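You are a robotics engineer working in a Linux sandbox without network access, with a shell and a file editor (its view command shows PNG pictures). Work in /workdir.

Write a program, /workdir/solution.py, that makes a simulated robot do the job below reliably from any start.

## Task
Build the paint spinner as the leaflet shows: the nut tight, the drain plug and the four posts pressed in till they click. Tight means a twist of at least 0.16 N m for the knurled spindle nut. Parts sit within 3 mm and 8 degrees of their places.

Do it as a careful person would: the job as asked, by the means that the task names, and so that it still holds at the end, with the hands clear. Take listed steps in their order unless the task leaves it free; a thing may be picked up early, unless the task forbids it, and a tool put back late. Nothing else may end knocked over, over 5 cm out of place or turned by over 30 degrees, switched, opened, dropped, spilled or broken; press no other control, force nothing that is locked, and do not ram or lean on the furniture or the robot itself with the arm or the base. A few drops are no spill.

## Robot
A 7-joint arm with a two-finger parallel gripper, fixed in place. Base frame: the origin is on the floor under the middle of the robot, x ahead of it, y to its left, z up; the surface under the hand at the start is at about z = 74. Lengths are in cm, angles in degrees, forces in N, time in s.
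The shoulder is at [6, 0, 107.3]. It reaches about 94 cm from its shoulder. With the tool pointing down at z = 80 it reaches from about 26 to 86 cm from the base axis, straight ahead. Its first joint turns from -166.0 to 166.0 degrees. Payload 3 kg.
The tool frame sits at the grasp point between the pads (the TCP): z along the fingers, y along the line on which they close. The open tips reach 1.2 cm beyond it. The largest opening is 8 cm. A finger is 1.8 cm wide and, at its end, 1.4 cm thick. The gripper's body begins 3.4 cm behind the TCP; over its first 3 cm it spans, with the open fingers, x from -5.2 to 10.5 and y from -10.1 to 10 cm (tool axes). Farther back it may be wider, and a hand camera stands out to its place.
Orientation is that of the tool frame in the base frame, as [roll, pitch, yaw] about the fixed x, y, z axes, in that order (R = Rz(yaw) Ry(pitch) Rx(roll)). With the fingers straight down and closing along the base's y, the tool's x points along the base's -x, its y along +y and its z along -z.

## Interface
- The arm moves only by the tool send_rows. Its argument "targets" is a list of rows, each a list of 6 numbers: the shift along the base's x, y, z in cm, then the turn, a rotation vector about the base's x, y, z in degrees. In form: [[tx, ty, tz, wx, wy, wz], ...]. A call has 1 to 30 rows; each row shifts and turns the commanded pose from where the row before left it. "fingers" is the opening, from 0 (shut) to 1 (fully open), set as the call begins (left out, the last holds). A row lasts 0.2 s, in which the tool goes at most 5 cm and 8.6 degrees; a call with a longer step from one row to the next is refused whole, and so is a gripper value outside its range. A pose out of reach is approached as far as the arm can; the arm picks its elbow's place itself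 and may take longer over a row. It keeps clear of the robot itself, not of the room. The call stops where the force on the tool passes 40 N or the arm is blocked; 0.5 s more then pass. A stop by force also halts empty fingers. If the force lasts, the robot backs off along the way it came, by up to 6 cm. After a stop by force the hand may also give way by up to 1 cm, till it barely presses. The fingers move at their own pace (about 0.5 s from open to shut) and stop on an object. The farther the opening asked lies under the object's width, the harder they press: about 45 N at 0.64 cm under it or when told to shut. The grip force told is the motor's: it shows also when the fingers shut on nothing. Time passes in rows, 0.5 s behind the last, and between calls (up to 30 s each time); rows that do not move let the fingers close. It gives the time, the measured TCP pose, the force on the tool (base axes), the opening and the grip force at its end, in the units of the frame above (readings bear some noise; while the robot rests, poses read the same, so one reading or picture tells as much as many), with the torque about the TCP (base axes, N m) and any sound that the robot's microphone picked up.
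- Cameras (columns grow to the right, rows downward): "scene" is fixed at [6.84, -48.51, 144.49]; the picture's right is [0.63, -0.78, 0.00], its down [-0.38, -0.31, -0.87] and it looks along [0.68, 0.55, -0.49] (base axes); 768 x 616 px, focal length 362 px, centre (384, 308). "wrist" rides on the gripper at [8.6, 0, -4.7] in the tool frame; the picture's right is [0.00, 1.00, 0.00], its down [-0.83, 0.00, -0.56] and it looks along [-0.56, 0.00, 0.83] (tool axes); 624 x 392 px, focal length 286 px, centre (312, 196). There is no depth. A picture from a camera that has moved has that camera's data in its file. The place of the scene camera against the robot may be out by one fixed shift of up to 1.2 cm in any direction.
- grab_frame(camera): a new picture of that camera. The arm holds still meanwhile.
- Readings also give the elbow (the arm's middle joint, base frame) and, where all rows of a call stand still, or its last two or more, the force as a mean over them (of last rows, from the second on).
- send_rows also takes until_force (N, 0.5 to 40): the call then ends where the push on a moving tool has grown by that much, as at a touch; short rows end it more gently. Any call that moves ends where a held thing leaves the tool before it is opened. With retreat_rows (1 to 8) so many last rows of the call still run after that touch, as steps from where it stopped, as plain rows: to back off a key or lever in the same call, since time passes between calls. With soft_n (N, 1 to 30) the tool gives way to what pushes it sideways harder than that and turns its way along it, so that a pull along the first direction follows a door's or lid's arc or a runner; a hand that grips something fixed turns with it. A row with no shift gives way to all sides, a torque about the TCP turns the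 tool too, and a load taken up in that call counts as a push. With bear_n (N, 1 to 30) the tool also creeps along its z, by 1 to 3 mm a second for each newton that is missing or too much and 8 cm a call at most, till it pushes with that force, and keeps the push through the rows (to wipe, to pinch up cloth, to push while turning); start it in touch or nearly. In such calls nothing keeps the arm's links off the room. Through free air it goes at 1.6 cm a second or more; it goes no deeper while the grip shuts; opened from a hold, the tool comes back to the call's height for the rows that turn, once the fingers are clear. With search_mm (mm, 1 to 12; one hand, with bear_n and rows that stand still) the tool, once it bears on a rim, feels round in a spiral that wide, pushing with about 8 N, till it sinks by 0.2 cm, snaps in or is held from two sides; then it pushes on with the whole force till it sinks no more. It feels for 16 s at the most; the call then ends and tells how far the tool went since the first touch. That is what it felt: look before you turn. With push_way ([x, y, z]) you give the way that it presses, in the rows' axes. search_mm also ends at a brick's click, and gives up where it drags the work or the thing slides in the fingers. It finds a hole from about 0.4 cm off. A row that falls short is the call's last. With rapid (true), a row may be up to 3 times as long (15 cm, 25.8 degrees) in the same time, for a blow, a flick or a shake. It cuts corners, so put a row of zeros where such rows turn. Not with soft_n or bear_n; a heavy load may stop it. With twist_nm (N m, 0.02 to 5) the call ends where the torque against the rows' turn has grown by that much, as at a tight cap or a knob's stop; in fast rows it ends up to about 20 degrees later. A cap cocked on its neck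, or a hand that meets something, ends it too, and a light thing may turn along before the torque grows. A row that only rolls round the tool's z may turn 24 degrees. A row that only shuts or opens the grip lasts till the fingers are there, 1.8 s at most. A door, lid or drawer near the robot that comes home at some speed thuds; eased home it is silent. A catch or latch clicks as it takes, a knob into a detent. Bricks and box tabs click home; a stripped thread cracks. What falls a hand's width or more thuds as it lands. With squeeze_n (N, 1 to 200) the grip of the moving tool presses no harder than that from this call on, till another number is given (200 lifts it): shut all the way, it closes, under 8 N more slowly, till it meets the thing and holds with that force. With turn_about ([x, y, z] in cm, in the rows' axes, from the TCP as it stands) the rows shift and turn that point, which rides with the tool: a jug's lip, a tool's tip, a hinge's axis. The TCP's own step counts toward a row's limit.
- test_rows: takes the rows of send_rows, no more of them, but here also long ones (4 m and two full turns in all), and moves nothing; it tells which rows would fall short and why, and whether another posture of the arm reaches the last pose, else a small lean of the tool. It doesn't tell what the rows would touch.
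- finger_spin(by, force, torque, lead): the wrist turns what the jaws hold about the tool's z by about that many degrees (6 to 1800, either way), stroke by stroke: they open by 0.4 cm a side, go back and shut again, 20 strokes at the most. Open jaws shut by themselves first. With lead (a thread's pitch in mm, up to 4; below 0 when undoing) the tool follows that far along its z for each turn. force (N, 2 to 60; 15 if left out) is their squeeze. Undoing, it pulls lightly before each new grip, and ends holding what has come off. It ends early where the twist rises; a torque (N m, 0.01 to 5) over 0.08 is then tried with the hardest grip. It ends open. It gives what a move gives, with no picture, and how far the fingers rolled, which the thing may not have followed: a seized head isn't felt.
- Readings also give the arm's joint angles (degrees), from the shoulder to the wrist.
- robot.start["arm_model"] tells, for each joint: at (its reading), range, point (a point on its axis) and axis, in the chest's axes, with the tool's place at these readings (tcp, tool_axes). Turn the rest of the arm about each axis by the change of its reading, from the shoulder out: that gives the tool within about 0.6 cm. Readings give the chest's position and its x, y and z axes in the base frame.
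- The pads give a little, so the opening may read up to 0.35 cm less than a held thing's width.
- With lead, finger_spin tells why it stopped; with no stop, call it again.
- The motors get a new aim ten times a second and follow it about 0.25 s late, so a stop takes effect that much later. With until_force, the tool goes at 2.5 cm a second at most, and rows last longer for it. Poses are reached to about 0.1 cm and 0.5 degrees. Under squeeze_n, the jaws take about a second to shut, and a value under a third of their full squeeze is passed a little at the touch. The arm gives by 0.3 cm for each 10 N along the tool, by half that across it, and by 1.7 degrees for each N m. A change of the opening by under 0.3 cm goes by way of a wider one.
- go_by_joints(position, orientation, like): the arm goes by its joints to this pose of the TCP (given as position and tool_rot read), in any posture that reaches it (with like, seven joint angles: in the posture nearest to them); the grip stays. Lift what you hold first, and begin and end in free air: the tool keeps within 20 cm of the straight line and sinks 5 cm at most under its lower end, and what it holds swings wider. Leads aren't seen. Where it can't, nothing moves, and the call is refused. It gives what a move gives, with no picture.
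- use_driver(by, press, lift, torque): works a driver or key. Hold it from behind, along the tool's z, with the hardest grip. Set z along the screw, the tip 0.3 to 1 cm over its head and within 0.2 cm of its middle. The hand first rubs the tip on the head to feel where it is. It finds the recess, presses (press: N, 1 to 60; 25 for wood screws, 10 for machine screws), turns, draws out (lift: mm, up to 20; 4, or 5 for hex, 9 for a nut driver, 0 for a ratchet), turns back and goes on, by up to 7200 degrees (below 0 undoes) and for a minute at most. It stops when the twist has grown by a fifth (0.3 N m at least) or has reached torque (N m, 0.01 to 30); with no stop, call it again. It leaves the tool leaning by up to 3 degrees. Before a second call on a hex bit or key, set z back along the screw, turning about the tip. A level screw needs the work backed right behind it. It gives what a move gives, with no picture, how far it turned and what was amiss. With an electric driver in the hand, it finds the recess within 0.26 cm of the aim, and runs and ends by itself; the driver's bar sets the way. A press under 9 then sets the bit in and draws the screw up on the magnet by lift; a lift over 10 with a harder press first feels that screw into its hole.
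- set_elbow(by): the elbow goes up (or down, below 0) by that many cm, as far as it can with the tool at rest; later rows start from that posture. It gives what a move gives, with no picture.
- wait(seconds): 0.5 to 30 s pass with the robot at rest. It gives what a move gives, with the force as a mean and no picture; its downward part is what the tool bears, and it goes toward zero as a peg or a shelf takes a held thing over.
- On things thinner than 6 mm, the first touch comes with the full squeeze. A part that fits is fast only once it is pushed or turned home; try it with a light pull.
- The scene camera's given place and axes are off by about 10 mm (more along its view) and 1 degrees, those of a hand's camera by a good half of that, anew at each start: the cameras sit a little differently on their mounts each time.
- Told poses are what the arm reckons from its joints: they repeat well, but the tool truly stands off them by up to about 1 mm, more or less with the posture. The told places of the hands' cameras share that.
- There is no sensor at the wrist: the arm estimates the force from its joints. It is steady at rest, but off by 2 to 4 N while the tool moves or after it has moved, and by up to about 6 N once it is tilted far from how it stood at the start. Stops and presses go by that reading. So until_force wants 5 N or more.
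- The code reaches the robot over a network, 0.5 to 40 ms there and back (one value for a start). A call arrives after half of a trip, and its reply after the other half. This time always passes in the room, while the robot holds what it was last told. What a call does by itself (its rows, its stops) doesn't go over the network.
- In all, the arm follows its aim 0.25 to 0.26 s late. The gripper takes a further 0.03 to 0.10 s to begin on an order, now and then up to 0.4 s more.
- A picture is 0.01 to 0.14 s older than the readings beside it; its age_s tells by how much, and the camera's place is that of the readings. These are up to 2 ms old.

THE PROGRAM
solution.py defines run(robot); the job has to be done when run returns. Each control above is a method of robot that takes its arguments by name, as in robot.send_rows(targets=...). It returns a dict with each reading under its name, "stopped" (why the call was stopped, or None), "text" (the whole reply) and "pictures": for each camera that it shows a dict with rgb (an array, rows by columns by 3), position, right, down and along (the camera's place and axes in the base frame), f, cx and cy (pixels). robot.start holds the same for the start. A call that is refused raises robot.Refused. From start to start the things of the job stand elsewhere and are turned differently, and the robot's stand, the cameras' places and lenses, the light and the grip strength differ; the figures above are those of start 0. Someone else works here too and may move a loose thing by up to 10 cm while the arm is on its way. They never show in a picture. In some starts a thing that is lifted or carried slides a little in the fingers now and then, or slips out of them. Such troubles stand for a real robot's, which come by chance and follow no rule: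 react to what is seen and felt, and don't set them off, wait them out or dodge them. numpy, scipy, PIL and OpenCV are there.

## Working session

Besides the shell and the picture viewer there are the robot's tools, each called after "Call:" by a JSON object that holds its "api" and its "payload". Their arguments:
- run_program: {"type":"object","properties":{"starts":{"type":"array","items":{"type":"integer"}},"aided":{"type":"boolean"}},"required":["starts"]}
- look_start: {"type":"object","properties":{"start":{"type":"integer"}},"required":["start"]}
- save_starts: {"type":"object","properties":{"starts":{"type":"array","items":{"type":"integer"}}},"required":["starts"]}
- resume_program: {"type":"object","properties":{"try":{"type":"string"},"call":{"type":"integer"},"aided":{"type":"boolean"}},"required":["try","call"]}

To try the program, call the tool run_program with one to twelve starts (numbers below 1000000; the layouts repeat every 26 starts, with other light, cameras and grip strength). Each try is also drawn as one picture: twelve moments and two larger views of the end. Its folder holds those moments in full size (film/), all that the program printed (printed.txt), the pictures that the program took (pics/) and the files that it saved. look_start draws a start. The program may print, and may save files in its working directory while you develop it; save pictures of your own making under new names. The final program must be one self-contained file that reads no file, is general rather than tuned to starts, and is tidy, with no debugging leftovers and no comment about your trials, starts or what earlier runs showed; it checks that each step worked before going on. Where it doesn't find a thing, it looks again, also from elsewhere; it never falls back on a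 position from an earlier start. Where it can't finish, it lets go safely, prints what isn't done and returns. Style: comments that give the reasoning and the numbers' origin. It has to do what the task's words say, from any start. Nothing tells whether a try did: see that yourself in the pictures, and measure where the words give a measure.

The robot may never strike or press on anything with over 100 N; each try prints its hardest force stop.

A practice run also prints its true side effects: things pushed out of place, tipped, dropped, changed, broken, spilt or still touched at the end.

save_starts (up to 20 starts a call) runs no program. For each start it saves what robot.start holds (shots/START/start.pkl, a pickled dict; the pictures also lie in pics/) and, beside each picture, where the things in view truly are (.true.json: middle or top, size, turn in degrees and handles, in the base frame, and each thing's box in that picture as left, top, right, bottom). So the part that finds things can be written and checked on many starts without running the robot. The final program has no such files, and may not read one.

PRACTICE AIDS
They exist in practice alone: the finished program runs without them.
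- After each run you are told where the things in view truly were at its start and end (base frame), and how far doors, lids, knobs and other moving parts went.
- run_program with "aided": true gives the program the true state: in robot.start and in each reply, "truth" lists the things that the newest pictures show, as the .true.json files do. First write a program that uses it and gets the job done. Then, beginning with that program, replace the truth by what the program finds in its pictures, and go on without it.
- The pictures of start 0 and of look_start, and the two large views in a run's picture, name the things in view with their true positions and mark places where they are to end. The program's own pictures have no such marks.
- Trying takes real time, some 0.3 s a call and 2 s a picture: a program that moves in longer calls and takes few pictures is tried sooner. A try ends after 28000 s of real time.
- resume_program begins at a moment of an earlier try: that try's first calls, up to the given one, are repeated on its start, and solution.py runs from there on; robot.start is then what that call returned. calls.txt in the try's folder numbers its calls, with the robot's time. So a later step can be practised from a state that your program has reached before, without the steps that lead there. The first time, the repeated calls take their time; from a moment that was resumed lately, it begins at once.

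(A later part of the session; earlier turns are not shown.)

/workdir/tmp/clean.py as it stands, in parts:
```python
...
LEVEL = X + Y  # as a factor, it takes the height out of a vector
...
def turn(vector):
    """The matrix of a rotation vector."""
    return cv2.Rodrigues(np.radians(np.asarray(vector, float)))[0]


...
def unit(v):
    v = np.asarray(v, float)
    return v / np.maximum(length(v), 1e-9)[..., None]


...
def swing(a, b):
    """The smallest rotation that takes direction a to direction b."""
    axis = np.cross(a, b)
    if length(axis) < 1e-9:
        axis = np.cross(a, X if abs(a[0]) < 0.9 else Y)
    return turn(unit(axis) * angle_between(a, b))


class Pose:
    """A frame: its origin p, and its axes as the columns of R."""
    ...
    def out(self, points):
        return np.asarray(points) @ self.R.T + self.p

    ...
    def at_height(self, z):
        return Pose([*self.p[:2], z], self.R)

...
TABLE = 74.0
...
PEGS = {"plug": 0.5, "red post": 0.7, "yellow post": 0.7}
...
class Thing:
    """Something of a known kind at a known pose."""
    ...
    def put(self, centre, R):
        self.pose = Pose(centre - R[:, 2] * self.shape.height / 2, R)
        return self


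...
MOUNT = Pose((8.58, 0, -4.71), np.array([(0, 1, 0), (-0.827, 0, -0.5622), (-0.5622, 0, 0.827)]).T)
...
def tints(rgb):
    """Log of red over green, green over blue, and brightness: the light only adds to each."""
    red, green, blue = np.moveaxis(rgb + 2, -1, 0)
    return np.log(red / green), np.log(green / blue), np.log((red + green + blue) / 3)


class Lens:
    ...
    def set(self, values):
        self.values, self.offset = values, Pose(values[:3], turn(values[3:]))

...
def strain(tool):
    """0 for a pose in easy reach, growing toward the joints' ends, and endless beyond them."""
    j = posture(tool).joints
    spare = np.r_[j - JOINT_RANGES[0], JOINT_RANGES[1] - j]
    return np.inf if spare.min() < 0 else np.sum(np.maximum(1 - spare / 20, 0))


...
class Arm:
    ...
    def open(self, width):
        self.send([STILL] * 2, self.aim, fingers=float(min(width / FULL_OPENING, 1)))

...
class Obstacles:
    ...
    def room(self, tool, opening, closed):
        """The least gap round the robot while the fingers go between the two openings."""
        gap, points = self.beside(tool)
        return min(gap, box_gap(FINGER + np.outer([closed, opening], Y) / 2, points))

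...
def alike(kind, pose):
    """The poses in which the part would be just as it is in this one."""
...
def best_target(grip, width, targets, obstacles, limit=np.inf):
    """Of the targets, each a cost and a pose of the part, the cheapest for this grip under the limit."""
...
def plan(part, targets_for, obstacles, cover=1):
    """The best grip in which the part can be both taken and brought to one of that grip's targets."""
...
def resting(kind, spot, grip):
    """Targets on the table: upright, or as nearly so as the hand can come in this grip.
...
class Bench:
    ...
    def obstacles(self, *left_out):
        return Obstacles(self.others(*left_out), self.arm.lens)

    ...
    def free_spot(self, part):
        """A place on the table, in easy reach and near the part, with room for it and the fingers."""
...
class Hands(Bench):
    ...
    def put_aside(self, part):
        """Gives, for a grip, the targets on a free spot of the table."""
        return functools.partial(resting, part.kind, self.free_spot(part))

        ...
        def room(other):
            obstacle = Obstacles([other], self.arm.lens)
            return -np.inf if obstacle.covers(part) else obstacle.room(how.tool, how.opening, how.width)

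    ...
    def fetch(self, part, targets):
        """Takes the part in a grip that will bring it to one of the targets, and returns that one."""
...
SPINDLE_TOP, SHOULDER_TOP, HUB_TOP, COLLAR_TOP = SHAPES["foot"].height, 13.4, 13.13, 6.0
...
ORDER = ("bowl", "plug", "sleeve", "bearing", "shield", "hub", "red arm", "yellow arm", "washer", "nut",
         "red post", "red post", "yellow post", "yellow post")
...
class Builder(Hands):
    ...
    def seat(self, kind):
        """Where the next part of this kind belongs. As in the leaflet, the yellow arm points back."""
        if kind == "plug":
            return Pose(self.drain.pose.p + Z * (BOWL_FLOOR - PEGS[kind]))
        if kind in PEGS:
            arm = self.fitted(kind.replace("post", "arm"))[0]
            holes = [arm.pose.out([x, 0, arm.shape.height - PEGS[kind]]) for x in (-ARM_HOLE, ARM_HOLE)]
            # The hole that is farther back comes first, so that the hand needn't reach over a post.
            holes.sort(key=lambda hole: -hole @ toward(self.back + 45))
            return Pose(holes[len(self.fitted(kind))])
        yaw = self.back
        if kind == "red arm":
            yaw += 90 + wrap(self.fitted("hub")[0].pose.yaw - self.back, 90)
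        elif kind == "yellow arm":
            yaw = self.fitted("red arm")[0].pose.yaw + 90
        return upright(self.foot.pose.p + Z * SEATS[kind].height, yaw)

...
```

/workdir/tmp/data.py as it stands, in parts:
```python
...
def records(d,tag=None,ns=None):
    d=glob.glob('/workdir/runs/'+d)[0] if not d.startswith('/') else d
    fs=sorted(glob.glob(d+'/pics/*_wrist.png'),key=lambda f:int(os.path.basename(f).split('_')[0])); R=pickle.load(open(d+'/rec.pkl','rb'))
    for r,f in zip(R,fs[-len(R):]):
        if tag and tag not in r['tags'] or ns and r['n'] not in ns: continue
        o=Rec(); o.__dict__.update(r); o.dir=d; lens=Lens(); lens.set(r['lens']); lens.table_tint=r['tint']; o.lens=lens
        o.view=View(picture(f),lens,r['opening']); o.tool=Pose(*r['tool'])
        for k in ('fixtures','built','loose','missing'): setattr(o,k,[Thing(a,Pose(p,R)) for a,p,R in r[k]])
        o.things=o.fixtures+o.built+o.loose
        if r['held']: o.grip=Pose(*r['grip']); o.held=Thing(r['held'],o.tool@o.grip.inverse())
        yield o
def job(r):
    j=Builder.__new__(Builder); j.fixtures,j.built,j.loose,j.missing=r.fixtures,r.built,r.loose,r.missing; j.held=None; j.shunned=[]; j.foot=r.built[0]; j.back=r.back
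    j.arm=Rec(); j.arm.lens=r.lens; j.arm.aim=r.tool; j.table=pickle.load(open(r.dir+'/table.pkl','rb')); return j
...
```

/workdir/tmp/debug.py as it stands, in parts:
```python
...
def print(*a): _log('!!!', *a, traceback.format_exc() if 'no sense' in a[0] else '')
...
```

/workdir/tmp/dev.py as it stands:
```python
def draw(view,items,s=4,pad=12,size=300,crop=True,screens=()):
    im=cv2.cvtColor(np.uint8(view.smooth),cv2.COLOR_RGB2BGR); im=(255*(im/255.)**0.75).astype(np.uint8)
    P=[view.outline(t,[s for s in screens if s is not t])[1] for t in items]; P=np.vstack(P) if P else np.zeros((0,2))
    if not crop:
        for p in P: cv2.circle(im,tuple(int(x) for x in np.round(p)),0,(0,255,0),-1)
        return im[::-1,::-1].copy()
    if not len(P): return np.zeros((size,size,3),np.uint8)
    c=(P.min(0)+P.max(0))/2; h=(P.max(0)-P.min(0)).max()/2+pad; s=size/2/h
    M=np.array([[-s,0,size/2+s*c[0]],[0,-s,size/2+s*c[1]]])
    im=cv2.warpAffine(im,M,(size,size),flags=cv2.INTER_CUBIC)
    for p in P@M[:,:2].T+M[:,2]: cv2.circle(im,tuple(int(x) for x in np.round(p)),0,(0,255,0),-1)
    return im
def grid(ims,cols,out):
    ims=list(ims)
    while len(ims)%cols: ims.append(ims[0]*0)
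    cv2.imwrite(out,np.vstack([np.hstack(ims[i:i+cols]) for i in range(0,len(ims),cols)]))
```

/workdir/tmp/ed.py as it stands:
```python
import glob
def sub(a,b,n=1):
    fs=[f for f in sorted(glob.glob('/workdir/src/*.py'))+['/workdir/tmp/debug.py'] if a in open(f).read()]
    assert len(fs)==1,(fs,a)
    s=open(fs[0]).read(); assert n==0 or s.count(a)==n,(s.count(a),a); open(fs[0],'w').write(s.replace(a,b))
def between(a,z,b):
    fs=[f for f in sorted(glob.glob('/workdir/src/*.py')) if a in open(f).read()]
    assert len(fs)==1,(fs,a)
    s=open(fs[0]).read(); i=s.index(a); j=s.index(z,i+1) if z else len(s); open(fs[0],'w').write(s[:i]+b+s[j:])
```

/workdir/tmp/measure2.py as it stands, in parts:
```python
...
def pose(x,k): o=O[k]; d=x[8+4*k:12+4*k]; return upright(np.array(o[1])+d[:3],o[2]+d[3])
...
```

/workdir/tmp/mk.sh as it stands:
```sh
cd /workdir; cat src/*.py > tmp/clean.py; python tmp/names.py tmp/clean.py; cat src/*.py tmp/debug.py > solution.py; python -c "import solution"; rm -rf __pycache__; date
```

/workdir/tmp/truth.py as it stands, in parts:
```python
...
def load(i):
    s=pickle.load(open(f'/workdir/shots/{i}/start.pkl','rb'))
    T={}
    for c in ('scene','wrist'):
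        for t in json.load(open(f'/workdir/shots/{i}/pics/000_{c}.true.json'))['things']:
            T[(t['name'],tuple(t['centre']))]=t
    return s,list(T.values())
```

Call:
{"api": "save_starts", "payload": {"starts": [1041,1042,1043,1044,1045,1046,1047,1048,1049,1050,1051,1052,1053,1054,1055,1056,1057,1058,1059,1060]}}

```text
shots/1041: start.pkl, pics/000_scene.true.json, pics/000_wrist.true.json
shots/1042: start.pkl, pics/000_scene.true.json, pics/000_wrist.true.json
shots/1043: start.pkl, pics/000_scene.true.json, pics/000_wrist.true.json
shots/1044: start.pkl, pics/000_scene.true.json, pics/000_wrist.true.json
shots/1045: start.pkl, pics/000_scene.true.json, pics/000_wrist.true.json
shots/1046: start.pkl, pics/000_scene.true.json, pics/000_wrist.true.json
shots/1047: start.pkl, pics/000_scene.true.json, pics/000_wrist.true.json
shots/1048: start.pkl, pics/000_scene.true.json, pics/000_wrist.true.json
shots/1049: start.pkl, pics/000_scene.true.json, pics/000_wrist.true.json
shots/1050: start.pkl, pics/000_scene.true.json, pics/000_wrist.true.json
shots/1051: start.pkl, pics/000_scene.true.json, pics/000_wrist.true.json
shots/1052: start.pkl, pics/000_scene.true.json, pics/000_wrist.true.json
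shots/1053: start.pkl, pics/000_scene.true.json, pics/000_wrist.true.json
shots/1054: start.pkl, pics/000_scene.true.json, pics/000_wrist.true.json
shots/1055: start.pkl, pics/000_scene.true.json, pics/000_wrist.true.json
shots/1056: start.pkl, pics/000_scene.true.json, pics/000_wrist.true.json
shots/1057: start.pkl, pics/000_scene.true.json, pics/000_wrist.true.json
shots/1058: start.pkl, pics/000_scene.true.json, pics/000_wrist.true.json
shots/1059: start.pkl, pics/000_scene.true.json, pics/000_wrist.true.json
shots/1060: start.pkl, pics/000_scene.true.json, pics/000_wrist.true.json
```

Call:
{"api": "save_starts", "payload": {"starts": [1061,1062,1063,1064,1065,1066,1067,1068,1069,1070,1071,1072,1073,1074,1075,1076,1077,1078,1079,1080]}}

```text
shots/1061: start.pkl, pics/000_scene.true.json, pics/000_wrist.true.json
shots/1062: start.pkl, pics/000_scene.true.json, pics/000_wrist.true.json
shots/1063: start.pkl, pics/000_scene.true.json, pics/000_wrist.true.json
shots/1064: start.pkl, pics/000_scene.true.json, pics/000_wrist.true.json
shots/1065: start.pkl, pics/000_scene.true.json, pics/000_wrist.true.json
shots/1066: start.pkl, pics/000_scene.true.json, pics/000_wrist.true.json
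shots/1067: start.pkl, pics/000_scene.true.json, pics/000_wrist.true.json
shots/1068: start.pkl, pics/000_scene.true.json, pics/000_wrist.true.json
shots/1069: start.pkl, pics/000_scene.true.json, pics/000_wrist.true.json
shots/1070: start.pkl, pics/000_scene.true.json, pics/000_wrist.true.json
shots/1071: start.pkl, pics/000_scene.true.json, pics/000_wrist.true.json
shots/1072: start.pkl, pics/000_scene.true.json, pics/000_wrist.true.json
shots/1073: start.pkl, pics/000_scene.true.json, pics/000_wrist.true.json
shots/1074: start.pkl, pics/000_scene.true.json, pics/000_wrist.true.json
shots/1075: start.pkl, pics/000_scene.true.json, pics/000_wrist.true.json
shots/1076: start.pkl, pics/000_scene.true.json, pics/000_wrist.true.json
shots/1077: start.pkl, pics/000_scene.true.json, pics/000_wrist.true.json
shots/1078: start.pkl, pics/000_scene.true.json, pics/000_wrist.true.json
shots/1079: start.pkl, pics/000_scene.true.json, pics/000_wrist.true.json
shots/1080: start.pkl, pics/000_scene.true.json, pics/000_wrist.true.json
```

Call:
{"api": "save_starts", "payload": {"starts": [1081,1082,1083,1084,1085,1086,1087,1088,1089,1090,1091,1092,1093,1094,1095,1096,1097,1098,1099,1100]}}

```text
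shots/1081: start.pkl, pics/000_scene.true.json, pics/000_wrist.true.json
shots/1082: start.pkl, pics/000_scene.true.json, pics/000_wrist.true.json
shots/1083: start.pkl, pics/000_scene.true.json, pics/000_wrist.true.json
shots/1084: start.pkl, pics/000_scene.true.json, pics/000_wrist.true.json
shots/1085: start.pkl, pics/000_scene.true.json, pics/000_wrist.true.json
shots/1086: start.pkl, pics/000_scene.true.json, pics/000_wrist.true.json
shots/1087: start.pkl, pics/000_scene.true.json, pics/000_wrist.true.json
shots/1088: start.pkl, pics/000_scene.true.json, pics/000_wrist.true.json
shots/1089: start.pkl, pics/000_scene.true.json, pics/000_wrist.true.json
shots/1090: start.pkl, pics/000_scene.true.json, pics/000_wrist.true.json
shots/1091: start.pkl, pics/000_scene.true.json, pics/000_wrist.true.json
shots/1092: start.pkl, pics/000_scene.true.json, pics/000_wrist.true.json
shots/1093: start.pkl, pics/000_scene.true.json, pics/000_wrist.true.json
shots/1094: start.pkl, pics/000_scene.true.json, pics/000_wrist.true.json
shots/1095: start.pkl, pics/000_scene.true.json, pics/000_wrist.true.json
shots/1096: start.pkl, pics/000_scene.true.json, pics/000_wrist.true.json
shots/1097: start.pkl, pics/000_scene.true.json, pics/000_wrist.true.json
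shots/1098: start.pkl, pics/000_scene.true.json, pics/000_wrist.true.json
shots/1099: start.pkl, pics/000_scene.true.json, pics/000_wrist.true.json
shots/1100: start.pkl, pics/000_scene.true.json, pics/000_wrist.true.json
```

Call:
{"api": "save_starts", "payload": {"starts": [1101,1102,1103,1104,1105,1106,1107,1108,1109,1110,1111,1112,1113,1114,1115,1116,1117,1118,1119,1120]}}

```text
shots/1101: start.pkl, pics/000_scene.true.json, pics/000_wrist.true.json
shots/1102: start.pkl, pics/000_scene.true.json, pics/000_wrist.true.json
shots/1103: start.pkl, pics/000_scene.true.json, pics/000_wrist.true.json
shots/1104: start.pkl, pics/000_scene.true.json, pics/000_wrist.true.json
shots/1105: start.pkl, pics/000_scene.true.json, pics/000_wrist.true.json
shots/1106: start.pkl, pics/000_scene.true.json, pics/000_wrist.true.json
shots/1107: start.pkl, pics/000_scene.true.json, pics/000_wrist.true.json
shots/1108: start.pkl, pics/000_scene.true.json, pics/000_wrist.true.json
shots/1109: start.pkl, pics/000_scene.true.json, pics/000_wrist.true.json
shots/1110: start.pkl, pics/000_scene.true.json, pics/000_wrist.true.json
shots/1111: start.pkl, pics/000_scene.true.json, pics/000_wrist.true.json
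shots/1112: start.pkl, pics/000_scene.true.json, pics/000_wrist.true.json
shots/1113: start.pkl, pics/000_scene.true.json, pics/000_wrist.true.json
shots/1114: start.pkl, pics/000_scene.true.json, pics/000_wrist.true.json
shots/1115: start.pkl, pics/000_scene.true.json, pics/000_wrist.true.json
shots/1116: start.pkl, pics/000_scene.true.json, pics/000_wrist.true.json
shots/1117: start.pkl, pics/000_scene.true.json, pics/000_wrist.true.json
shots/1118: start.pkl, pics/000_scene.true.json, pics/000_wrist.true.json
shots/1119: start.pkl, pics/000_scene.true.json, pics/000_wrist.true.json
shots/1120: start.pkl, pics/000_scene.true.json, pics/000_wrist.true.json
```

```bash
cd /workdir && cat > tmp/cams.py <<'E'
exec(open('/workdir/tmp/data.py').read())
F={}
for d in sorted(glob.glob('/workdir/runs/0*_start*')):
    if os.path.exists(d+'/pics/000_wrist.png') and not (os.path.exists(d+'/out.txt') and 'survey' not in open(d+'/out.txt').readline()): F[int(d.split('start')[1])]=d+'/pics/000_wrist.png'
for d in glob.glob('/workdir/shots/*'): F[int(d.split('/')[-1])]=d+'/pics/000_wrist.png'
rows=[]
for n,f in sorted(F.items()):
    im=cv2.imread(f)[...,::-1].astype(np.float32); sm=cv2.GaussianBlur(im,(0,0),2)
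    warm,yellow,light=tints(sm); b=warm+yellow; lit=light>np.median(light)-0.5
    m=lit&(b>np.percentile(b[lit],88)-0.08); m=ndimage.binary_erosion(m,iterations=4)
    g=im.mean(2); noise=1.48*np.median(abs(g-cv2.GaussianBlur(g,(0,0),1.5))[m])
    s7=cv2.GaussianBlur(im,(0,0),0.7); w7,y7,_=tints(s7); cn=1.48*np.median(abs((w7-y7)-(warm-yellow))[m])
    g1=cv2.GaussianBlur(g,(0,0),0.5); g2=cv2.GaussianBlur(g,(0,0),2)
    G=lambda a:np.hypot(cv2.Sobel(a,-1,1,0),cv2.Sobel(a,-1,0,1))
    sharp=np.percentile(G(g1),99.8)/np.percentile(G(g2),99.8)
    w,y,l=[np.median(t[m]) for t in (warm,yellow,light)]
    rows.append([n,w+y,w-y,l,noise,cn,sharp,json.load(open(f[:-4]+'.json'))['f']])
A=np.array(rows); print(len(A))
for k,name in enumerate(['brown','magenta','light','noise','chroma noise','sharp','f'],1):
    o=np.argsort(A[:,k]); f=lambda ix:' '.join('%d:%.3g'%(A[i,0],A[i,k]) for i in ix)
    print(name,'med %.3g'%np.median(A[:,k]),'| low',f(o[:5]),'| high',f(o[-6:]))
E
OMP_NUM_THREADS=1 python tmp/cams.py
```

```text
211
brown med 0.558 | low 48:0.357 11:0.365 140:0.367 1072:0.373 1077:0.402 | high 65:0.682 148:0.71 108:0.711 3:0.723 1071:0.729 1011:0.799
magenta med -0.0189 | low 1053:-0.0747 1074:-0.0718 1085:-0.0704 1100:-0.0692 1003:-0.0684 | high 1084:0.0301 34:0.0314 14:0.0349 1082:0.0393 1104:0.048 140:0.187
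light med 4.62 | low 1057:4.18 149:4.3 1092:4.45 140:4.45 1085:4.46 | high 1030:4.78 1020:4.78 20:4.79 1039:4.8 15:4.81 1119:4.81
noise med 1.02 | low 1116:0.575 1068:0.583 8:0.612 1112:0.617 121:0.617 | high 1043:2.13 1033:2.14 105:2.16 1009:2.18 97:2.18 1053:2.18
chroma noise med 0.00742 | low 1040:0.0041 1020:0.00419 15:0.00422 1006:0.0044 115:0.00444 | high 93:0.0156 47:0.0157 105:0.0157 1053:0.0162 1033:0.0165 97:0.0169
sharp med 2.22 | low 93:1.72 23:1.74 1031:1.75 1058:1.76 146:1.79 | high 1034:2.72 1065:2.77 1120:2.79 1014:2.84 43:2.88 1117:2.97
f med 286 | low 0:286 1:286 2:286 3:286 4:286 | high 1115:286 1116:286 1117:286 1118:286 1119:286 1120:286
```

```bash
cd /workdir && cat > tmp/e1.py <<'E'
exec(open('/workdir/tmp/ed.py').read())
between('        """The table is the one large brown surface','        self.table_tint = [','''        """Under any colour cast, the table is the brownest large surface: by 0.3 against floor and walls."""
        warm, yellow, light = tints(np.array([view.smooth[::4, ::4] for view in views]))
        lit = light > np.median(light) - 0.5
        brown = lit & (warm + yellow > np.percentile((warm + yellow)[lit], 85) - 0.12)
''')
E
python tmp/e1.py; awk '$1>=285 && $1<=600' runs/048_start146/out.txt | cut -c1-170 | grep -v confirm | head -50; cat src/g_plan.py
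```

```text
 301   find_drain support 0.95 drain [ 55.08 -29.53  76.22] tilt 0
 301 mount plug 0
 301   pick plug cost 0.4 lean 10/10 play 1.8 at [ 23.05 -61.36  76.84]
 312     LOSE pick plug true [22.9, -61.3, 75.3] err [ 0.09 -0.06  0.05] tilt 0/0
 312 !!! Setback: the fingers missed the plug. 
 320 mount plug 1
 329   find_drain support 0.96 drain [ 55.09 -29.51  76.22] tilt 0
 329   seek plug
 345     inspected plug true [14.5, -59.5, 74.8] err [ 0.   -0.06  0.01] tilt 92/90
 345   shift plug
 345     pick plug cost 3.5 lean 45/47 play 1.8 at [ 13.14 -59.26  75.64]
 360     set_down
 375       inspected plug true [17.4, -66.7, 74.8] err [ 0.01 -0.06 -0.01] tilt 91/90
 375   shift plug
 375     pick plug cost 3.5 lean 40/51 play 1.8 at [ 16.35 -67.63  75.65]
 388     set_down
 405       inspected plug true [6.6, -57.0, 74.8] err [-0.04  0.    0.01] tilt 92/90
 405   shift plug
 405     pick plug cost 3.5 lean 45/47 play 1.8 at [  6.79 -58.38  75.64]
 416     set_down
 433       inspected plug true [12.6, -52.2, 74.8] err [-0.02 -0.02  0.05] tilt 92/90
 433   shift plug
 433     pick plug cost 3.5 lean 45/47 play 1.8 at [ 12.81 -53.6   75.65]
 443     set_down
 459       inspected plug true [19.8, -49.8, 74.8] err [ 0.04 -0.05  0.01] tilt 92/90
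 459 !!! Setback: no grip brings the plug to its place. 
 468 mount plug 2
 477   find_drain support 0.96 drain [ 55.09 -29.53  76.22] tilt 0
 486   inspected plug true [19.8, -49.8, 74.8] err [ 0.06 -0.04  0.04] tilt 91/90
 486   shift plug
 486     pick plug cost 3.5 lean 40/51 play 1.8 at [ 20.08 -51.2   75.67]
 496     set_down
 516       inspected plug true [65.4, -10.2, 74.8] err [-0.03 -0.06  0.06] tilt 92/90
 516   shift plug
 516     pick plug cost 3.6 lean 40/52 play 1.8 at [ 66.75 -10.26  75.68]
 527     set_down
 542       inspected plug true [63.1, -3.0, 74.8] err [-0.01 -0.04  0.01] tilt 92/90
 542   shift plug
 542     pick plug cost 3.5 lean 45/47 play 1.8 at [64.48 -3.03 75.64]
 553     set_down
 569       inspected plug true [65.4, 4.2, 74.8] err [ 0.04 -0.08  0.01] tilt 91/90
 569   shift plug
 569     pick plug cost 3.6 lean 40/51 play 1.8 at [66.82  4.1  75.65]
 579     set_down
 595       inspected plug true [72.6, 6.7, 74.8] err [ 0.07 -0.12 -0.02] tilt 91/90
 595 !!! Setback: no grip brings the plug to its place. 
# ---------------------------------------------------------------- room for the hand

# Boxes as (low corner, high corner), measured in pictures of the robot. Those of the hand are in
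# the tool's frame and mirrored in y; a finger's y counts from its pad.
FINGER = np.array([[(-0.9, 0, -1), (0.9, 1.45, TIP)], [(-1.05, 0.3, -2), (1.05, 2.1, -0.8)],
                   [(-1.15, 0.9, -3.5), (1.15, 2.7, -1.8)]])
HAND = np.array([[(-2, -10.2, -6), (2, 10.2, -3.45)], [(-2.8, -10.3, -12), (2.8, 10.3, -6)],
                 [(-5.3, -1.8, -9), (0, 1.8, -4.9)], [(0, -0.7, -11), (9, 0.7, -6.5)],
                 [(-4, -9.6, -16.5), (4, 9.6, -11.8)], [(-4.5, -4.5, -21), (4.5, 4.5, -11.5)]])
CAMERA = np.array([[(-1.5, -1.5, -3.5), (1.5, 1.5, 0)]])
WRIST = np.array([[(-5, -5.7, -8), (9, 5.7, 5.2)]])
FOREARM_BOXES = np.array([[(-5.5, -13, -24), (5.5, -4, 5.5)], [(-6, -6, -40), (6, 6, -12)]])
TIGHTEST, AMPLE = 0.1, 0.7  # room that will just do, and room that leaves no doubt


def box_gap(boxes, points, rounding=0.0):
    """The least distance of the points from the boxes, whose edges are rounded with that radius."""
    points = np.ascontiguousarray(points.T)
    beyond = np.maximum(boxes[:, 0, :, None] - points, points - boxes[:, 1, :, None]) + rounding
    return np.sqrt(np.sum(np.maximum(beyond, 0) ** 2, 1).min(initial=np.inf)) - rounding


def box_bottom(boxes, frame):
    return frame.p[2] + (boxes * frame.R[2]).min(1).sum(-1).min()


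class Obstacles:
    """Things as points. Each counts as solid down to the table, so a free pose is free above too."""

    def __init__(self, things, lens):
        self.lens, layers = lens, [np.zeros((0, 3))]
        for thing in things:
            skin = thing.pose.out(thing.shape.skin)
            layers += [skin - Z * drop for drop in np.arange(0, 1 if thing.kind == "leaflet" else 15, 2)]
        points = np.vstack(layers)
        points = points[points[:, 2] > TABLE + 0.1]
        # One point in each small cell will do; the highest, since the hand comes from above.
        points = points[np.argsort(-points[:, 2])]
        self.points = points[np.unique(np.round(points / [0.15, 0.15, 1.5]), axis=0, return_index=True)[1]]
        self.tree = cKDTree(self.points)

    @functools.lru_cache(maxsize=1)
    def beside(self, tool):
        """The least gap round all but the fingers, and the points near those, in the tool's frame.

        Gaps count for less the less exactly that part of the robot is known.
        """
        near = self.points[self.tree.query_ball_point(tool.out(-Z * 8), 17)]
        camera, arm, gaps = tool @ MOUNT @ self.lens.offset, posture(tool), []
        for boxes, rounding, frame, points, doubt in (
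                (HAND, 0.5, tool, near, 1.5), (CAMERA, 0, camera, near, 1.5),
                (WRIST, 3, arm.wrist, self.points, 3), (FOREARM_BOXES, 3, arm.forearm, self.points, 3)):
            bottom = box_bottom(boxes, frame)
            gap = box_gap(boxes, frame.into(points[points[:, 2] > bottom - 1.5 * doubt]), rounding)
            gaps.append(min(bottom - TABLE, gap) / doubt)
        local = tool.into(near[length(near - tool.p) < 9])
        return min(gaps), np.where(Y > 0, abs(local), local)

    def room(self, tool, opening, closed):
        """The least gap round the robot while the fingers go between the two openings."""
        gap, points = self.beside(tool)
        return min(gap, box_gap(FINGER + np.outer([closed, opening], Y) / 2, points))

    def gap(self, shape, pose):
        return shape.gap(pose.into(self.points)).min(initial=np.inf)

    def covers(self, part):
        """Whether something lies on the part or hangs over it."""
        return any(self.gap(part.shape, part.pose.shifted(Z * lift)) < -0.05 for lift in np.arange(0.6, 5, 0.1))

    def cost(self, tool, opening, closed):
        """How awkward the pose is: 0 if easy, endless if it can't be taken."""
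        effort = strain(tool)
        room = self.room(tool, opening, closed) if effort < np.inf else 0
        return effort + 5 * max(AMPLE - room, 0) ** 2 if room >= TIGHTEST else np.inf


# ---------------------------------------------------------------- choosing grips

# Where a part is held: its wall's stretch along its axis, a point in that stretch, and how far
# beyond the TCP that point lies. The fingertips have to stay above what the part is set on.
Hold = collections.namedtuple("Hold", "low high point depth")
HOLDS = {
    "bowl": Hold(2, 5, 3.6, 0),
    "plug": Hold(0.5, 2.7, 2.5, 0.35),
    "sleeve": Hold(0, 1.5, 0.75, 0.45),
    "bearing": Hold(0, 1, 0.5, 0.45),
    "shield": Hold(0, 0.8, 0.4, 0.45),
    "hub": Hold(0, 1.6, 1.2, 0.3),
    "red arm": Hold(0, 0.8, 0.4, 0.85),
    "yellow arm": Hold(0, 0.8, 0.4, 0.85),
    "washer": Hold(0, 0.2, 0.1, 0.75),
    "nut": Hold(0, 1.4, 0.9, 0.45),
    "red post": Hold(0.7, 4.1, 3.3, 0),
    "yellow post": Hold(0.7, 3.3, 2.6, 0),
}
LEANS = (-2.5, 2.5, *range(-60, 61, 5))
PLAY = 0.9  # how much wider than a part the fingers open

# tool is the hand's pose as it takes the part, and grip is that pose in the part's frame.
Plan = collections.namedtuple("Plan", "cost tool grip width opening")
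NO_PLAN = Plan(np.inf, None, None, 0, 0)


def alike(kind, pose):
    """The poses in which the part would be just as it is in this one."""
    step = 180 if "arm" in kind else 90 if kind == "hub" else 10
    if step == 10:
        pose = Pose(pose.p, turn(Z * heading(pose.axis)) @ turn(Y * pose.tilt))
    flips = [Pose()] + [SHAPES[kind].flip] * (kind in REVERSIBLE)
    return [pose @ flip @ upright(0 * Z, spin) for flip in flips for spin in range(0, 360, step)]


def pinches(kind, pose):
    """Where and along what the fingers may close on a part in this pose, with a cost for each."""
    middle, (along, across, axis) = pose.out(Z * HOLDS[kind].point), pose.R.T
    if kind == "bowl":
        return [(middle + BOWL_WALL * across, side * across, 0) for side in (1, -1)]
    ways = [(middle, turn(axis * spin) @ across, 0) for spin in range(0, 90 if kind == "hub" else 1, 10)]
    if SHAPES[kind].height < 1 and abs(across[2]) > 0.15 and abs(along[2]) < 0.25:
        # A plate that lies aslant can also be held by its edges: good enough to lay it down elsewhere.
        lower_edge = middle - Z * min(abs(across[2]), 0.5) * SHAPES[kind].corners[0][:, 1].max()
        ways.append((lower_edge, unit(np.cross(Z, along)), 0.5 + 2 * abs(across[2])))
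        if abs(across[2]) > 0.95:
            ways.append((middle + Z * 0.5, axis, 3.5))  # on edge in a slot of the stand, only its top is free
    # An arm that lies face down is best taken at one end, and turned over on the other.
    # Otherwise a hold far from the middle is a last resort, as the arm may droop in it.
    offs = {0: 0, 1: 0.3, 2: 0.6, 3.5: 1.05, 5.5: 5, 7: 6} if "arm" in kind else {0: 0}
    if "arm" in kind and pose.tilt > 160:
        offs[ARM_HOLE] = 2.4
    return [(point + off * along, way, cost + offs[abs(off)] + 4 * abs(way[2]))
            for off in sorted({side * off for off in offs for side in (1, -1)})
            for point, way, cost in ways if abs(way[2]) < 0.25]


def grips(part, cover):
    """Yields a plan, its surroundings not yet weighed, for each way in which the part can be held."""
    hold, thin, floor = HOLDS[part.kind], is_flat_washer(part), max(part.lowest, TABLE)
    for pose in alike(part.kind, part.pose):
        if part.kind in REVERSIBLE and pose.tilt > 100:
            continue
        wall = np.outer(np.linspace(hold.low, hold.high, 12) - hold.point, pose.axis)
        for point, across, cost in pinches(part.kind, pose):
            down = unit(across * across[2] - Z)
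            plumb = np.c_[np.cross(across, down), across, down]
            width = 0.35 if part.kind == "bowl" else np.ptp(pose.out(part.shape.corners[0]) @ across)
            # The pads have to cover the part's wall, and by more where its weight has leverage.
            margin = cover * (0.1 if thin else 0.25 + 0.016 * length((point - part.centre) * LEVEL))
            for lean, aside in itertools.product(LEANS, (0,) if part.shape.ball > 4 else (0, 0.5, -0.5)):
                R = plumb @ turn(Y * lean)
                tool = Pose(point - R @ [aside, 0, hold.depth], R)
                tips = TIP * -R[2, 2] + 0.9 * abs(R[2, 0]) + (width / 2 + 2) * abs(R[2, 1])
                tool.p[2] = max(tool.p[2], floor + tips + (0.02 if thin else 0.18))
                x, _, z = tool.into(point + wall).T
                if np.min([0.9 - abs(x), TIP - z, z + 1], 0).max() > margin:
                    # Two middling leans, where it is taken and where it is set upright, beat one large one.
                    leans = np.array([abs(lean), np.degrees(np.arccos(np.clip(-tool.axis @ pose.axis, -1, 1)))]) / 80
                    yield Plan(cost + leans.sum() + 2 * leans @ leans + 2 * abs(aside),
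                               tool.shifted(Z * 0.2 * thin), pose.inverse() @ tool, width, width)


def best_target(grip, width, targets, obstacles, limit=np.inf):
    """Of the targets, each a cost and a pose of the part, the cheapest for this grip under the limit."""
    options = []
    for cost, pose in targets:
        tool = pose @ grip
        if tool.axis[2] < 0.1:
            # The wrist's roll costs a little, which keeps the camera on the robot's side.
            options.append((cost + abs(wrap(heading(tool.R[:, 1]) - 90 - bearing_of(tool.p))) / 600, tool, pose))
    best = np.inf, None
    for cost, tool, pose in sorted(options, key=first):
        if cost >= min(limit, best[0]):
            break
        best = min(best, (cost + obstacles.cost(tool, width + PLAY, width), pose), key=first)
    return best


def plan(part, targets_for, obstacles, cover=1):
    """The best grip in which the part can be both taken and brought to one of that grip's targets."""
    best, endings = NO_PLAN, {}
    if obstacles.covers(part):
        return best
    for cost, tool, grip, width, _ in sorted(grips(part, cover), key=first):
        if cost >= best.cost:
            break
        key = tuple(np.round(np.r_[grip.p, grip.R.ravel()], 2))
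        if cost + endings.get(key, 0) >= best.cost:
            continue
        taking, opening = min((extra + obstacles.cost(tool, width + play, width), width + play)
                              for play, extra in ((2 * PLAY, 0), (PLAY, 0.2), (PLAY / 2, 1)))
        if key not in endings and cost + taking < best.cost:
            endings[key] = best_target(grip, width, targets_for(grip), obstacles, best.cost - cost)[0]
        best = min(best, Plan(cost + taking + endings.get(key, np.inf), tool, grip, width, opening), key=first)
    return best


def resting(kind, spot, grip):
    """Targets on the table: upright, or as nearly so as the hand can come in this grip.

    A pin let go aslant would topple and roll, so it is either stood up or laid flat. The shield, or
    an arm held by its end, may be stood on edge, halfway to being turned over.
    """
    targets, hinge = [], unit(np.cross(grip.axis, -Z) + 1e-6 * Y)
    at_end = abs(grip.p[0]) > ARM_HOLE
    pivot = -X * ARM_END * np.sign(grip.p[0]) * at_end
    for tilt in (0, 90) if kind in PEGS else range(0, 90, 10) if at_end else (*range(0, 190, 10), 95):
        R = turn(hinge * tilt)
        part = Thing(kind).put((pivot - R @ pivot) * LEVEL, R)
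        if at_end or not part.is_on_edge or kind == "shield" and 90 <= tilt <= 100:
            cost = (tilt > 0) + (0 if kind in PEGS else tilt / 15)
            targets += [(cost, upright(spot - Z * part.lowest, yaw) @ part.pose) for yaw in range(0, 360, 20)]
    return targets
```

```bash
cd /workdir && awk '($1>=305 && $1<=313) || ($1>=353 && $1<=368)' runs/048_start146/io.txt | cut -c1-230 | sed 's/send_r {.targets.: //; s/ j \[.*\]//'; awk '$1>=301 && $1<=312' runs/048_start146/out.txt | cut -c1-150; grep -h -A12 'seek plug' runs/047_start122/out.txt runs/047_start138/out.txt | cut -c1-130 | grep -v confirm | grep plug; cat > tmp/t1.py <<'E'
exec(open('/workdir/tmp/data.py').read())
r=next(records('048_start146','confirm',ns=range(346,360))); j=job(r); part=[p for p in j.loose if p.kind=='plug'][0]
how=plan(part,j.put_aside(part),j.obstacles(part)); print(how.cost,how.grip.p,how.grip.axis)
spot=j.free_spot(part); T=resting('plug',spot,how.grip); c,t=best_target(how.grip,how.width,T,j.obstacles(part)); print(spot,c,t.tilt,(t@how.grip).p)
O=j.obstacles(part)
for c,t in T[:18:3]:
    tool=t@how.grip; print(c,t.tilt,tool.p,tool.axis,strain(tool),O.room(tool,2.5,1.6))
E
OMP_NUM_THREADS=1 python tmp/t1.py
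```

```text
305 ([-0.0, 0.0, -0.55, -0.0, 0.0, 0.0], 1)} -> 495.1 [23.01, -61.35, 83.88] [-179.9, -9.7, -180.0] F [0.0, -0.3, -0.2] T [-0.03, 0.06, -0.07] w 8.0 0.1  
307 ([0.0, 0.0, 0.0, 0.0, 0.0, 0.0], 2), 'fingers': 0.42499999999999927} -> 496.5 [23.0, -61.35, 83.87] [-179.9, -9.7, -180.0] F [-0.1, -0.7, -0.3] T [0.06, 0.12, -0.06] w 3.38 0.1 j [-69, 34, -4, 105, -10, 44, 
308 ([0.0, 0.0, -6.4, 0.0, 0.0, 0.0], 13), 'until_force': 6} -> 499.6 [23.02, -61.4, 77.51] [-179.9, -9.7, -180.0] F [-0.6, -0.4, 0.4] T [-0.02, -0.2, -0.01] w 3.38 0.0  
309 ([0.0, 0.0, -0.6, 0.0, 0.0, 0.0], 5), 'until_force': 6} -> 501.2 [23.0, -61.42, 76.9] [-179.9, -9.7, -180.0] F [0.2, -0.1, -1.0] T [-0.03, -0.08, -0.11] w 3.38 0.2  
310 ([0.0, 0.0, 0.0, 0.0, 0.0, 0.0], 6), 'fingers': 0.0, 'squeeze_n': 6} -> 504.7 [23.0, -61.42, 76.91] [-179.9, -9.7, -180.0] F [0.2, 0.0, -0.7] T [-0.07, -0.1, -0.07] w 0.0 17.2 j [-69, 43, -5, 103, -10, 38, -
311 ([0.0, 0.0, 0.0, 0.0, 0.0, 0.0], 6), 'fingers': 0.0, 'squeeze_n': 27} -> 506.5 [23.0, -61.42, 76.91] [-179.9, -9.7, -180.0] F [0.3, 0.0, -0.7] T [-0.06, -0.06, -0.07] w 0.0 17.4 j [-69, 43, -5, 103, -10, 38,
312 ([0.0, 0.0, 0.0, 0.0, 0.0, 0.0], 2), 'fingers': 0.42499999999999927} -> 507.6 [23.0, -61.42, 76.91] [-179.9, -9.7, -180.0] F [0.4, 0.0, -0.7] T [-0.07, -0.03, -0.05] w 3.4 0.1 j [-69, 43, -5, 103, -10, 38, -
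313 ([0.0, 0.0, 4.66, 0.0, 0.0, 0.0], 2)} -> 508.6 [23.02, -61.32, 81.53] [-179.9, -9.7, -180.0] F [-0.5, 0.4, 0.0] T [-0.09, -0.16, 0.12] w 3.4 0.1  
353 ([0.0, 0.0, -6.4, 0.0, 0.0, 0.0], 13), 'until_force': 6} -> 564.8 [12.99, -59.13, 76.17] [179.9, -44.9, -12.1] F [0.7, -0.9, -0.3] T [-0.04, -0.13, -0.03] w 3.4 0.0  
354 ([0.0, 0.0, -0.6, 0.0, 0.0, 0.0], 5), 'until_force': 6} -> 566.3 [13.02, -59.15, 75.52] [179.9, -44.9, -12.1] F [0.9, -0.9, -0.2] T [-0.19, -0.15, -0.09] w 3.4 0.0  
355 ([0.07, -0.07, 0.07, 0.0, 0.0, 0.0], 1)} -> 567.1 [13.04, -59.24, 75.65] [179.9, -44.9, -12.1] F [-0.3, -0.4, -0.7] T [-0.24, -0.23, -0.11] w 3.4 0.0  
356 ([0.06, -0.01, -0.0, 0.0, 0.0, 0.0], 1)} -> 567.8 [13.04, -59.23, 75.64] [179.9, -44.9, -12.1] F [-0.2, -0.7, -0.6] T [-0.22, -0.25, -0.12] w 3.4 0.0  
357 ([0.06, -0.02, 0.0, 0.0, 0.0, 0.0], 1)} -> 568.6 [13.15, -59.3, 75.63] [179.9, -44.9, -12.1] F [-0.1, -0.3, -0.8] T [-0.13, -0.29, -0.13] w 3.4 0.0  
358 ([0.0, 0.0, 0.0, 0.0, 0.0, 0.0], 6), 'fingers': 0.0, 'squeeze_n': 6} -> 571.5 [13.15, -59.3, 75.63] [179.9, -44.9, -12.1] F [0.4, -0.3, -1.2] T [-0.13, -0.27, -0.12] w 1.54 5.6 j [-99, 42, 8, 112, 69, 42, 40
359 ([0.0, 0.0, 0.0, 0.0, 0.0, 0.0], 6), 'fingers': 0.0, 'squeeze_n': 27} -> 573.2 [13.16, -59.3, 75.63] [179.9, -44.9, -12.1] F [0.1, -0.4, -1.3] T [-0.14, -0.27, -0.11] w 1.48 22.2 j [-99, 42, 8, 112, 69, 42, 
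360 ([0.0, 0.0, 2.0, 0.0, 0.0, 0.0], 7), 'until_force': 15} -> 575.2 [13.14, -59.29, 77.69] [179.9, -44.9, -12.1] F [0.9, 1.2, -1.9] T [-0.21, -0.32, -0.28] w 1.48 21.6  
361 ([0.0, 0.0, 3.86, 0.0, 0.0, 0.0], 4)} -> 576.7 [13.16, -59.23, 81.46] [180.0, -44.8, -12.2] F [1.2, -0.2, -1.3] T [-0.23, -0.15, -0.05] w 1.48 21.9  
362 ([2.64, -6.86, 0.0, 0.92, 4.49, 43.6], 10)} -> 579.3 [15.79, -66.1, 81.51] [-179.7, -41.0, 31.0] F [1.9, 0.9, 0.0] T [-0.27, 0.04, -0.1] w 1.48 22.2  
363 ([0.57, -1.36, 0.0, 1.0, -1.71, 8.64], 2)} -> 580.2 [16.43, -67.44, 81.49] [-179.9, -43.0, 39.8] F [1.9, 0.6, -0.5] T [-0.27, -0.06, 0.1] w 1.48 22.3  
364 ([0.0, -0.0, 0.18, -0.0, 0.0, 0.0], 1)} -> 580.9 [16.39, -67.44, 81.7] [-180.0, -42.9, 39.8] F [1.8, -0.4, -1.0] T [-0.26, -0.21, 0.1] w 1.48 22.3  
365 ([0.0, 0.0, -5.0, 0.0, 0.0, 0.0], 13), 'until_force': 6} -> 584.1 [16.37, -67.53, 76.69] [-180.0, -42.9, 39.8] F [1.4, 0.1, -1.5] T [-0.14, -0.17, -0.11] w 1.48 21.7  
366 ([0.0, 0.0, -1.05, 0.0, 0.0, 0.0], 14), 'until_force': 6} -> 587.4 [16.34, -67.52, 75.75] [-180.0, -42.9, 39.8] F [1.7, 1.0, -1.8] T [-0.22, -0.12, -0.33] w 1.48 22.1  
367 ([0.0, 0.0, 0.0, 0.0, 0.0, 0.0], 2), 'fingers': 0.2975} -> 588.6 [16.34, -67.51, 75.75] [-180.0, -42.9, 39.8] F [2.2, 0.8, -1.7] T [-0.23, -0.07, -0.27] w 2.39 0.2  
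368 ([-1.57, -1.31, 2.2, 0.0, 0.0, 0.0], 3)} -> 589.8 [14.83, -68.76, 77.94] [-180.0, -42.9, 39.8] F [0.9, 0.8, -0.2] T [-0.13, -0.19, 0.16] w 2.39 0.1  
 301   find_drain support 0.95 drain [ 55.08 -29.53  76.22] tilt 0
 301 mount plug 0
 301   pick plug cost 0.4 lean 10/10 play 1.8 at [ 23.05 -61.36  76.84]
 306     confirm support 0.93 plug true [22.9, -61.3, 75.3] err [ 0.04 -0.06  0.05] tilt 0/0
 312     LOSE pick plug true [22.9, -61.3, 75.3] err [ 0.09 -0.06  0.05] tilt 0/0
 312 !!! Setback: the fingers missed the plug. 
 273   seek plug
 288   inspected plug true [55.5, 23.1, 74.8] err [-0.01  0.01  0.  ] tilt 89/90
 288   shift plug
 288     pick plug cost 5.9 lean 50/39 play 1.8 at [54.96 24.77 75.62]
 315       inspected plug true [53.5, 39.0, 75.3] err [-0.11 -0.    0.05] tilt 0/0
 315   pick plug cost 0.1 lean 0/0 play 1.8 at [53.39 39.   76.85]
 333   grip: held plug true [59.7, 18.2, 78.5] err [-0.05  0.05 -0.09] tilt 0/1
 341   sits plug true [59.7, 18.2, 77.3] err [-0.05  0.03  0.  ] tilt 0/0 | foot [68.94 18.04]
 184   seek plug
 200   inspected plug true [75.6, 22.2, 76.8] err [-0.01  0.02  0.  ] tilt 0/0
 200   pick plug cost 0.1 lean 2/2 play 1.8 at [75.58 22.24 78.3 ]
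 219   grip: held plug true [59.4, 38.1, 78.3] err [ 0.12 -0.04  0.11] tilt 0/0
 227   sits plug true [59.5, 37.9, 77.3] err [0.07 0.13 0.  ] tilt 0/0 | foot [69.02 38.03]
3.478470991030452 [-0.88  0.    2.72] [ 0.73 -0.   -0.68]
[ 15.  -59.4  74. ] 1.002255977803191 90.0 [ 15.24 -60.74  75.68]
0 0.0 [ 14.12 -59.4   76.72] [ 0.73 -0.   -0.68] 0.0 -1.2989766940820573
0 0.0 [ 14.56 -60.17  76.72] [ 0.37  0.63 -0.68] 0.0 -1.2989766940820573
0 0.0 [ 15.44 -60.17  76.72] [-0.37  0.63 -0.68] 0.846290430281283 -1.2989766940820573
0 0.0 [ 15.88 -59.4   76.72] [-0.73  0.   -0.68] inf -1.2989766940820573
0 0.0 [ 15.44 -58.63  76.72] [-0.37 -0.63 -0.68] inf -1.2989766940820573
0 0.0 [ 14.56 -58.63  76.72] [ 0.37 -0.63 -0.68] inf -1.2989766940820573
```

```bash
cd /workdir && cat > tmp/e1.py <<'E'
exec(open('/workdir/tmp/ed.py').read())
sub('cost = (tilt > 0) + (0 if kind in PEGS else tilt / 15)','cost = (tilt > 0) + tilt / 15')
E
python tmp/e1.py; cat > tmp/chain.py <<'E'
exec(open('/workdir/tmp/data.py').read())
L=[]
for d in sorted(glob.glob('/workdir/runs/04*_start*')):
    R=pickle.load(open(d+'/rec.pkl','rb')) if os.path.exists(d+'/rec.pkl') else []
    if R: L.append(R[-1]['lens'])
L=np.array(L); off=L[:,:3]@MOUNT.R.T; low=off[:,0]+off[:,2]; print(len(L),np.sort(low).round(1)[[0,1,len(L)//2,-3,-2,-1]])
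lenses=[L[np.argsort(low)[k]] for k in (len(L)//2,-1)]; lenses.append(lenses[-1]*1.5)
rng=np.random.default_rng(int(sys.argv[1]))
R=pickle.load(open('runs/048_start151/rec.pkl','rb'))
for kind,tilt in eval(sys.argv[2]):
    n=[r['n'] for r in R if len(r['built'])==ORDER.index(kind)+1 and r['tags'][0]=='confirm'][0]
    out=[]
    for lv in lenses:
      for rep in range(2):
        r=next(records('048_start151',ns=[n])); j=job(r); j.arm.lens.set(lv); part=[p for p in j.loose if p.kind==kind][0]
        j.drain=Thing('drain',Pose(j.foot.pose.p+[-9.4,0,2]))
        spot=j.free_spot(part); part.put(spot,turn(Z*rng.uniform(0,360))@turn((X if 'arm' in kind else Y)*tilt)); part.pose.p[2]+=TABLE-part.lowest
        log=[]
        def pick(p,how): j.held,j.grip,j.held_width=p,how.grip,how.width; log.append('%.1f'%how.cost)
        def set_down():
            p=j.held; t=best_target(j.grip,j.held_width,resting(p.kind,j.free_spot(p),j.grip),j.obstacles())[1]; p.pose=t; j.held=None; log.append('>%.0f'%t.tilt)
            if 'arm' in kind and p.is_on_edge or t.tilt<(60 if kind not in('sleeve','hub') else 45): p.put(p.centre,swing(t.axis,Z)@t.R)
            elif t.tilt>125: p.put(p.centre,swing(t.axis,-Z)@t.R)
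            else: p.put(p.centre,swing(t.axis,unit(t.axis*LEVEL))@t.R)
            p.pose.p[2]+=TABLE-p.lowest
        j.pick,j.set_down=pick,set_down; j.nudge=lambda p:log.append('nudge')
        seat=j.seat(kind); started = seat.p[2] if kind in PEGS or kind == "bowl" else max(TABLE+SPINDLE_TOP - 2.2, seat.p[2] + 0.7)
        try: j.fetch(part,alike(kind,seat.at_height(started)))
        except Setback as e: log.append('FAIL')
        out.append(' '.join(log))
    print(kind,tilt,' | '.join(out),flush=True)
E
(OMP_NUM_THREADS=1 timeout 560 python tmp/chain.py 1 "[('plug',90),('plug',180),('yellow post',90),('yellow post',180),('red post',90),('red post',180),('sleeve',90)]" > tmp/c1.txt 2>&1 &  OMP_NUM_THREADS=1 timeout 560 python tmp/chain.py 2 "[('bearing',90),('nut',90),('hub',90),('hub',115),('hub',180),('shield',180),('shield',150),('red arm',180),('red arm',90)]" > tmp/c2.txt 2>&1; wait); cat tmp/c1.txt tmp/c2.txt
```

```text
45 [-1.  -1.  -0.1  0.5  0.8  0.8]
plug 90 9.5 >90 9.4 >90 9.4 >90 9.5 >90 FAIL | 9.5 >90 9.4 >90 9.4 >90 9.5 >90 FAIL | 9.4 >90 9.4 >90 9.4 >90 9.5 >90 FAIL | 9.5 >90 9.4 >90 9.4 >90 9.5 >90 FAIL | 9.5 >90 9.4 >90 9.4 >90 9.5 >90 FAIL | 9.8 >90 9.4 >90 9.4 >90 9.5 >90 FAIL
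plug 180 nudge FAIL | nudge FAIL | nudge FAIL | nudge FAIL | nudge FAIL | nudge FAIL
yellow post 90 2.7 | 2.8 | 2.7 | 2.7 | 2.7 | 2.7
yellow post 180 nudge FAIL | nudge FAIL | nudge FAIL | nudge FAIL | nudge FAIL | nudge FAIL
red post 90 3.1 | 2.9 | 4.7 >0 0.0 | 3.1 | 3.6 | 3.1
red post 180 nudge FAIL | nudge FAIL | nudge FAIL | nudge FAIL | nudge FAIL | nudge FAIL
sleeve 90 2.5 | 2.5 | 2.5 | 2.5 | 2.5 | 2.5
45 [-1.  -1.  -0.1  0.5  0.8  0.8]
bearing 90 2.5 | 2.5 | 2.5 | 2.5 | 2.5 | 2.5
nut 90 2.5 | 2.6 | 2.5 | 2.5 | 2.5 | 2.5
hub 90 2.8 | 2.5 | 2.8 | 2.5 | 2.7 | 2.5
hub 115 7.9 >40 0.0 | 4.2 | 5.1 | 5.0 | 8.3 >40 0.0 | 4.3
hub 180 16.3 >100 2.5 | 16.3 >100 2.5 | 16.6 >100 2.6 | 16.6 >100 2.6 | 16.7 >110 2.5 | 16.7 >110 2.5
shield 180 16.3 >100 2.8 | 16.3 >100 2.8 | 16.4 >100 2.8 | 16.4 >100 2.8 | 17.2 >100 2.6 | 17.2 >100 2.6
shield 150 13.6 >90 2.9 | 12.8 >90 2.9 | 12.8 >90 2.8 | 14.5 >90 2.5 | 12.8 >90 2.6 | 12.8 >90 2.6
red arm 180 19.7 >70 1.9 | 19.7 >70 1.9 | 19.8 >70 1.9 | 19.7 >70 1.9 | 19.7 >70 2.0 | 19.8 >70 2.0
```

```bash
cd /workdir && cat > tmp/e1.py <<'E'
exec(open('/workdir/tmp/ed.py').read())
sub('''    A pin let go aslant would topple and roll, so it is either stood up or laid flat. The shield, or
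    an arm held by its end, may be stood on edge, halfway to being turned over.
''','''    A pin let go aslant would topple and roll (a post from 7 degrees on, the plug from 19), so it is
    either stood up or laid down. The shield, or an arm held by its end, may be stood on edge,
    halfway to being turned over.
''')
sub('''    for tilt in (0, 90) if kind in PEGS else range(0, 90, 10) if at_end else (*range(0, 190, 10), 95):
''','''    if kind in PEGS:
        tilts = (0, 90, 105, 120) + (4, 8, 12) * (kind == "plug")
    else:
        tilts = range(0, 90, 10) if at_end else (*range(0, 190, 10), 95)
    for tilt in tilts:
''')
E
python tmp/e1.py; (OMP_NUM_THREADS=1 timeout 560 python tmp/chain.py 1 "[('plug',90),('plug',180),('plug',90)]" > tmp/c1.txt 2>&1 &  OMP_NUM_THREADS=1 timeout 560 python tmp/chain.py 2 "[('yellow post',180),('red post',180),('red arm',90),('washer',180)]" > tmp/c2.txt 2>&1; wait); cat tmp/c1.txt tmp/c2.txt
```

```text
45 [-1.  -1.  -0.1  0.5  0.8  0.8]
plug 90 4.3 >8 0.1 | 4.6 >8 0.1 | 7.0 >12 0.1 | 5.0 >12 0.1 | 7.6 >12 0.1 | 5.5 >12 0.1
plug 180 17.0 >105 9.5 >90 4.3 >8 0.1 | 17.0 >105 9.5 >90 4.3 >8 0.1 | 17.6 >120 4.6 >12 0.1 | 17.6 >120 4.6 >12 0.1 | 17.6 >120 5.2 >12 0.1 | 17.6 >120 5.2 >12 0.1
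plug 90 5.3 >12 0.1 | 4.3 >8 0.1 | 6.1 >12 0.1 | 5.9 >12 0.1 | 6.2 >12 0.1 | 5.4 >12 0.1
45 [-1.  -1.  -0.1  0.5  0.8  0.8]
yellow post 180 17.6 >120 2.7 | 17.6 >120 2.7 | 17.6 >120 2.7 | 17.6 >120 2.7 | 17.6 >120 2.7 | 17.6 >120 2.7
red post 180 17.6 >120 3.1 | 17.6 >120 3.1 | 17.6 >120 3.1 | 17.6 >120 3.1 | 17.6 >120 3.1 | 17.6 >120 3.1
```

```bash
cd /workdir && python tmp/res.py 048_start146 345 'self.bowl_is_turned=True; go(1)'; (time OMP_NUM_THREADS=1 timeout 900 python -c "
import sys; sys.argv=['',2,\"[('red arm',90)]\"]
exec(open('tmp/chain.py').read().replace('for lv in lenses:','for lv in lenses[:1]:').replace('range(2):','range(1):'))") > tmp/c2.txt 2>&1 &
```

```text
undefined: [] unused: []
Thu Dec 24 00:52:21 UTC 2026
```

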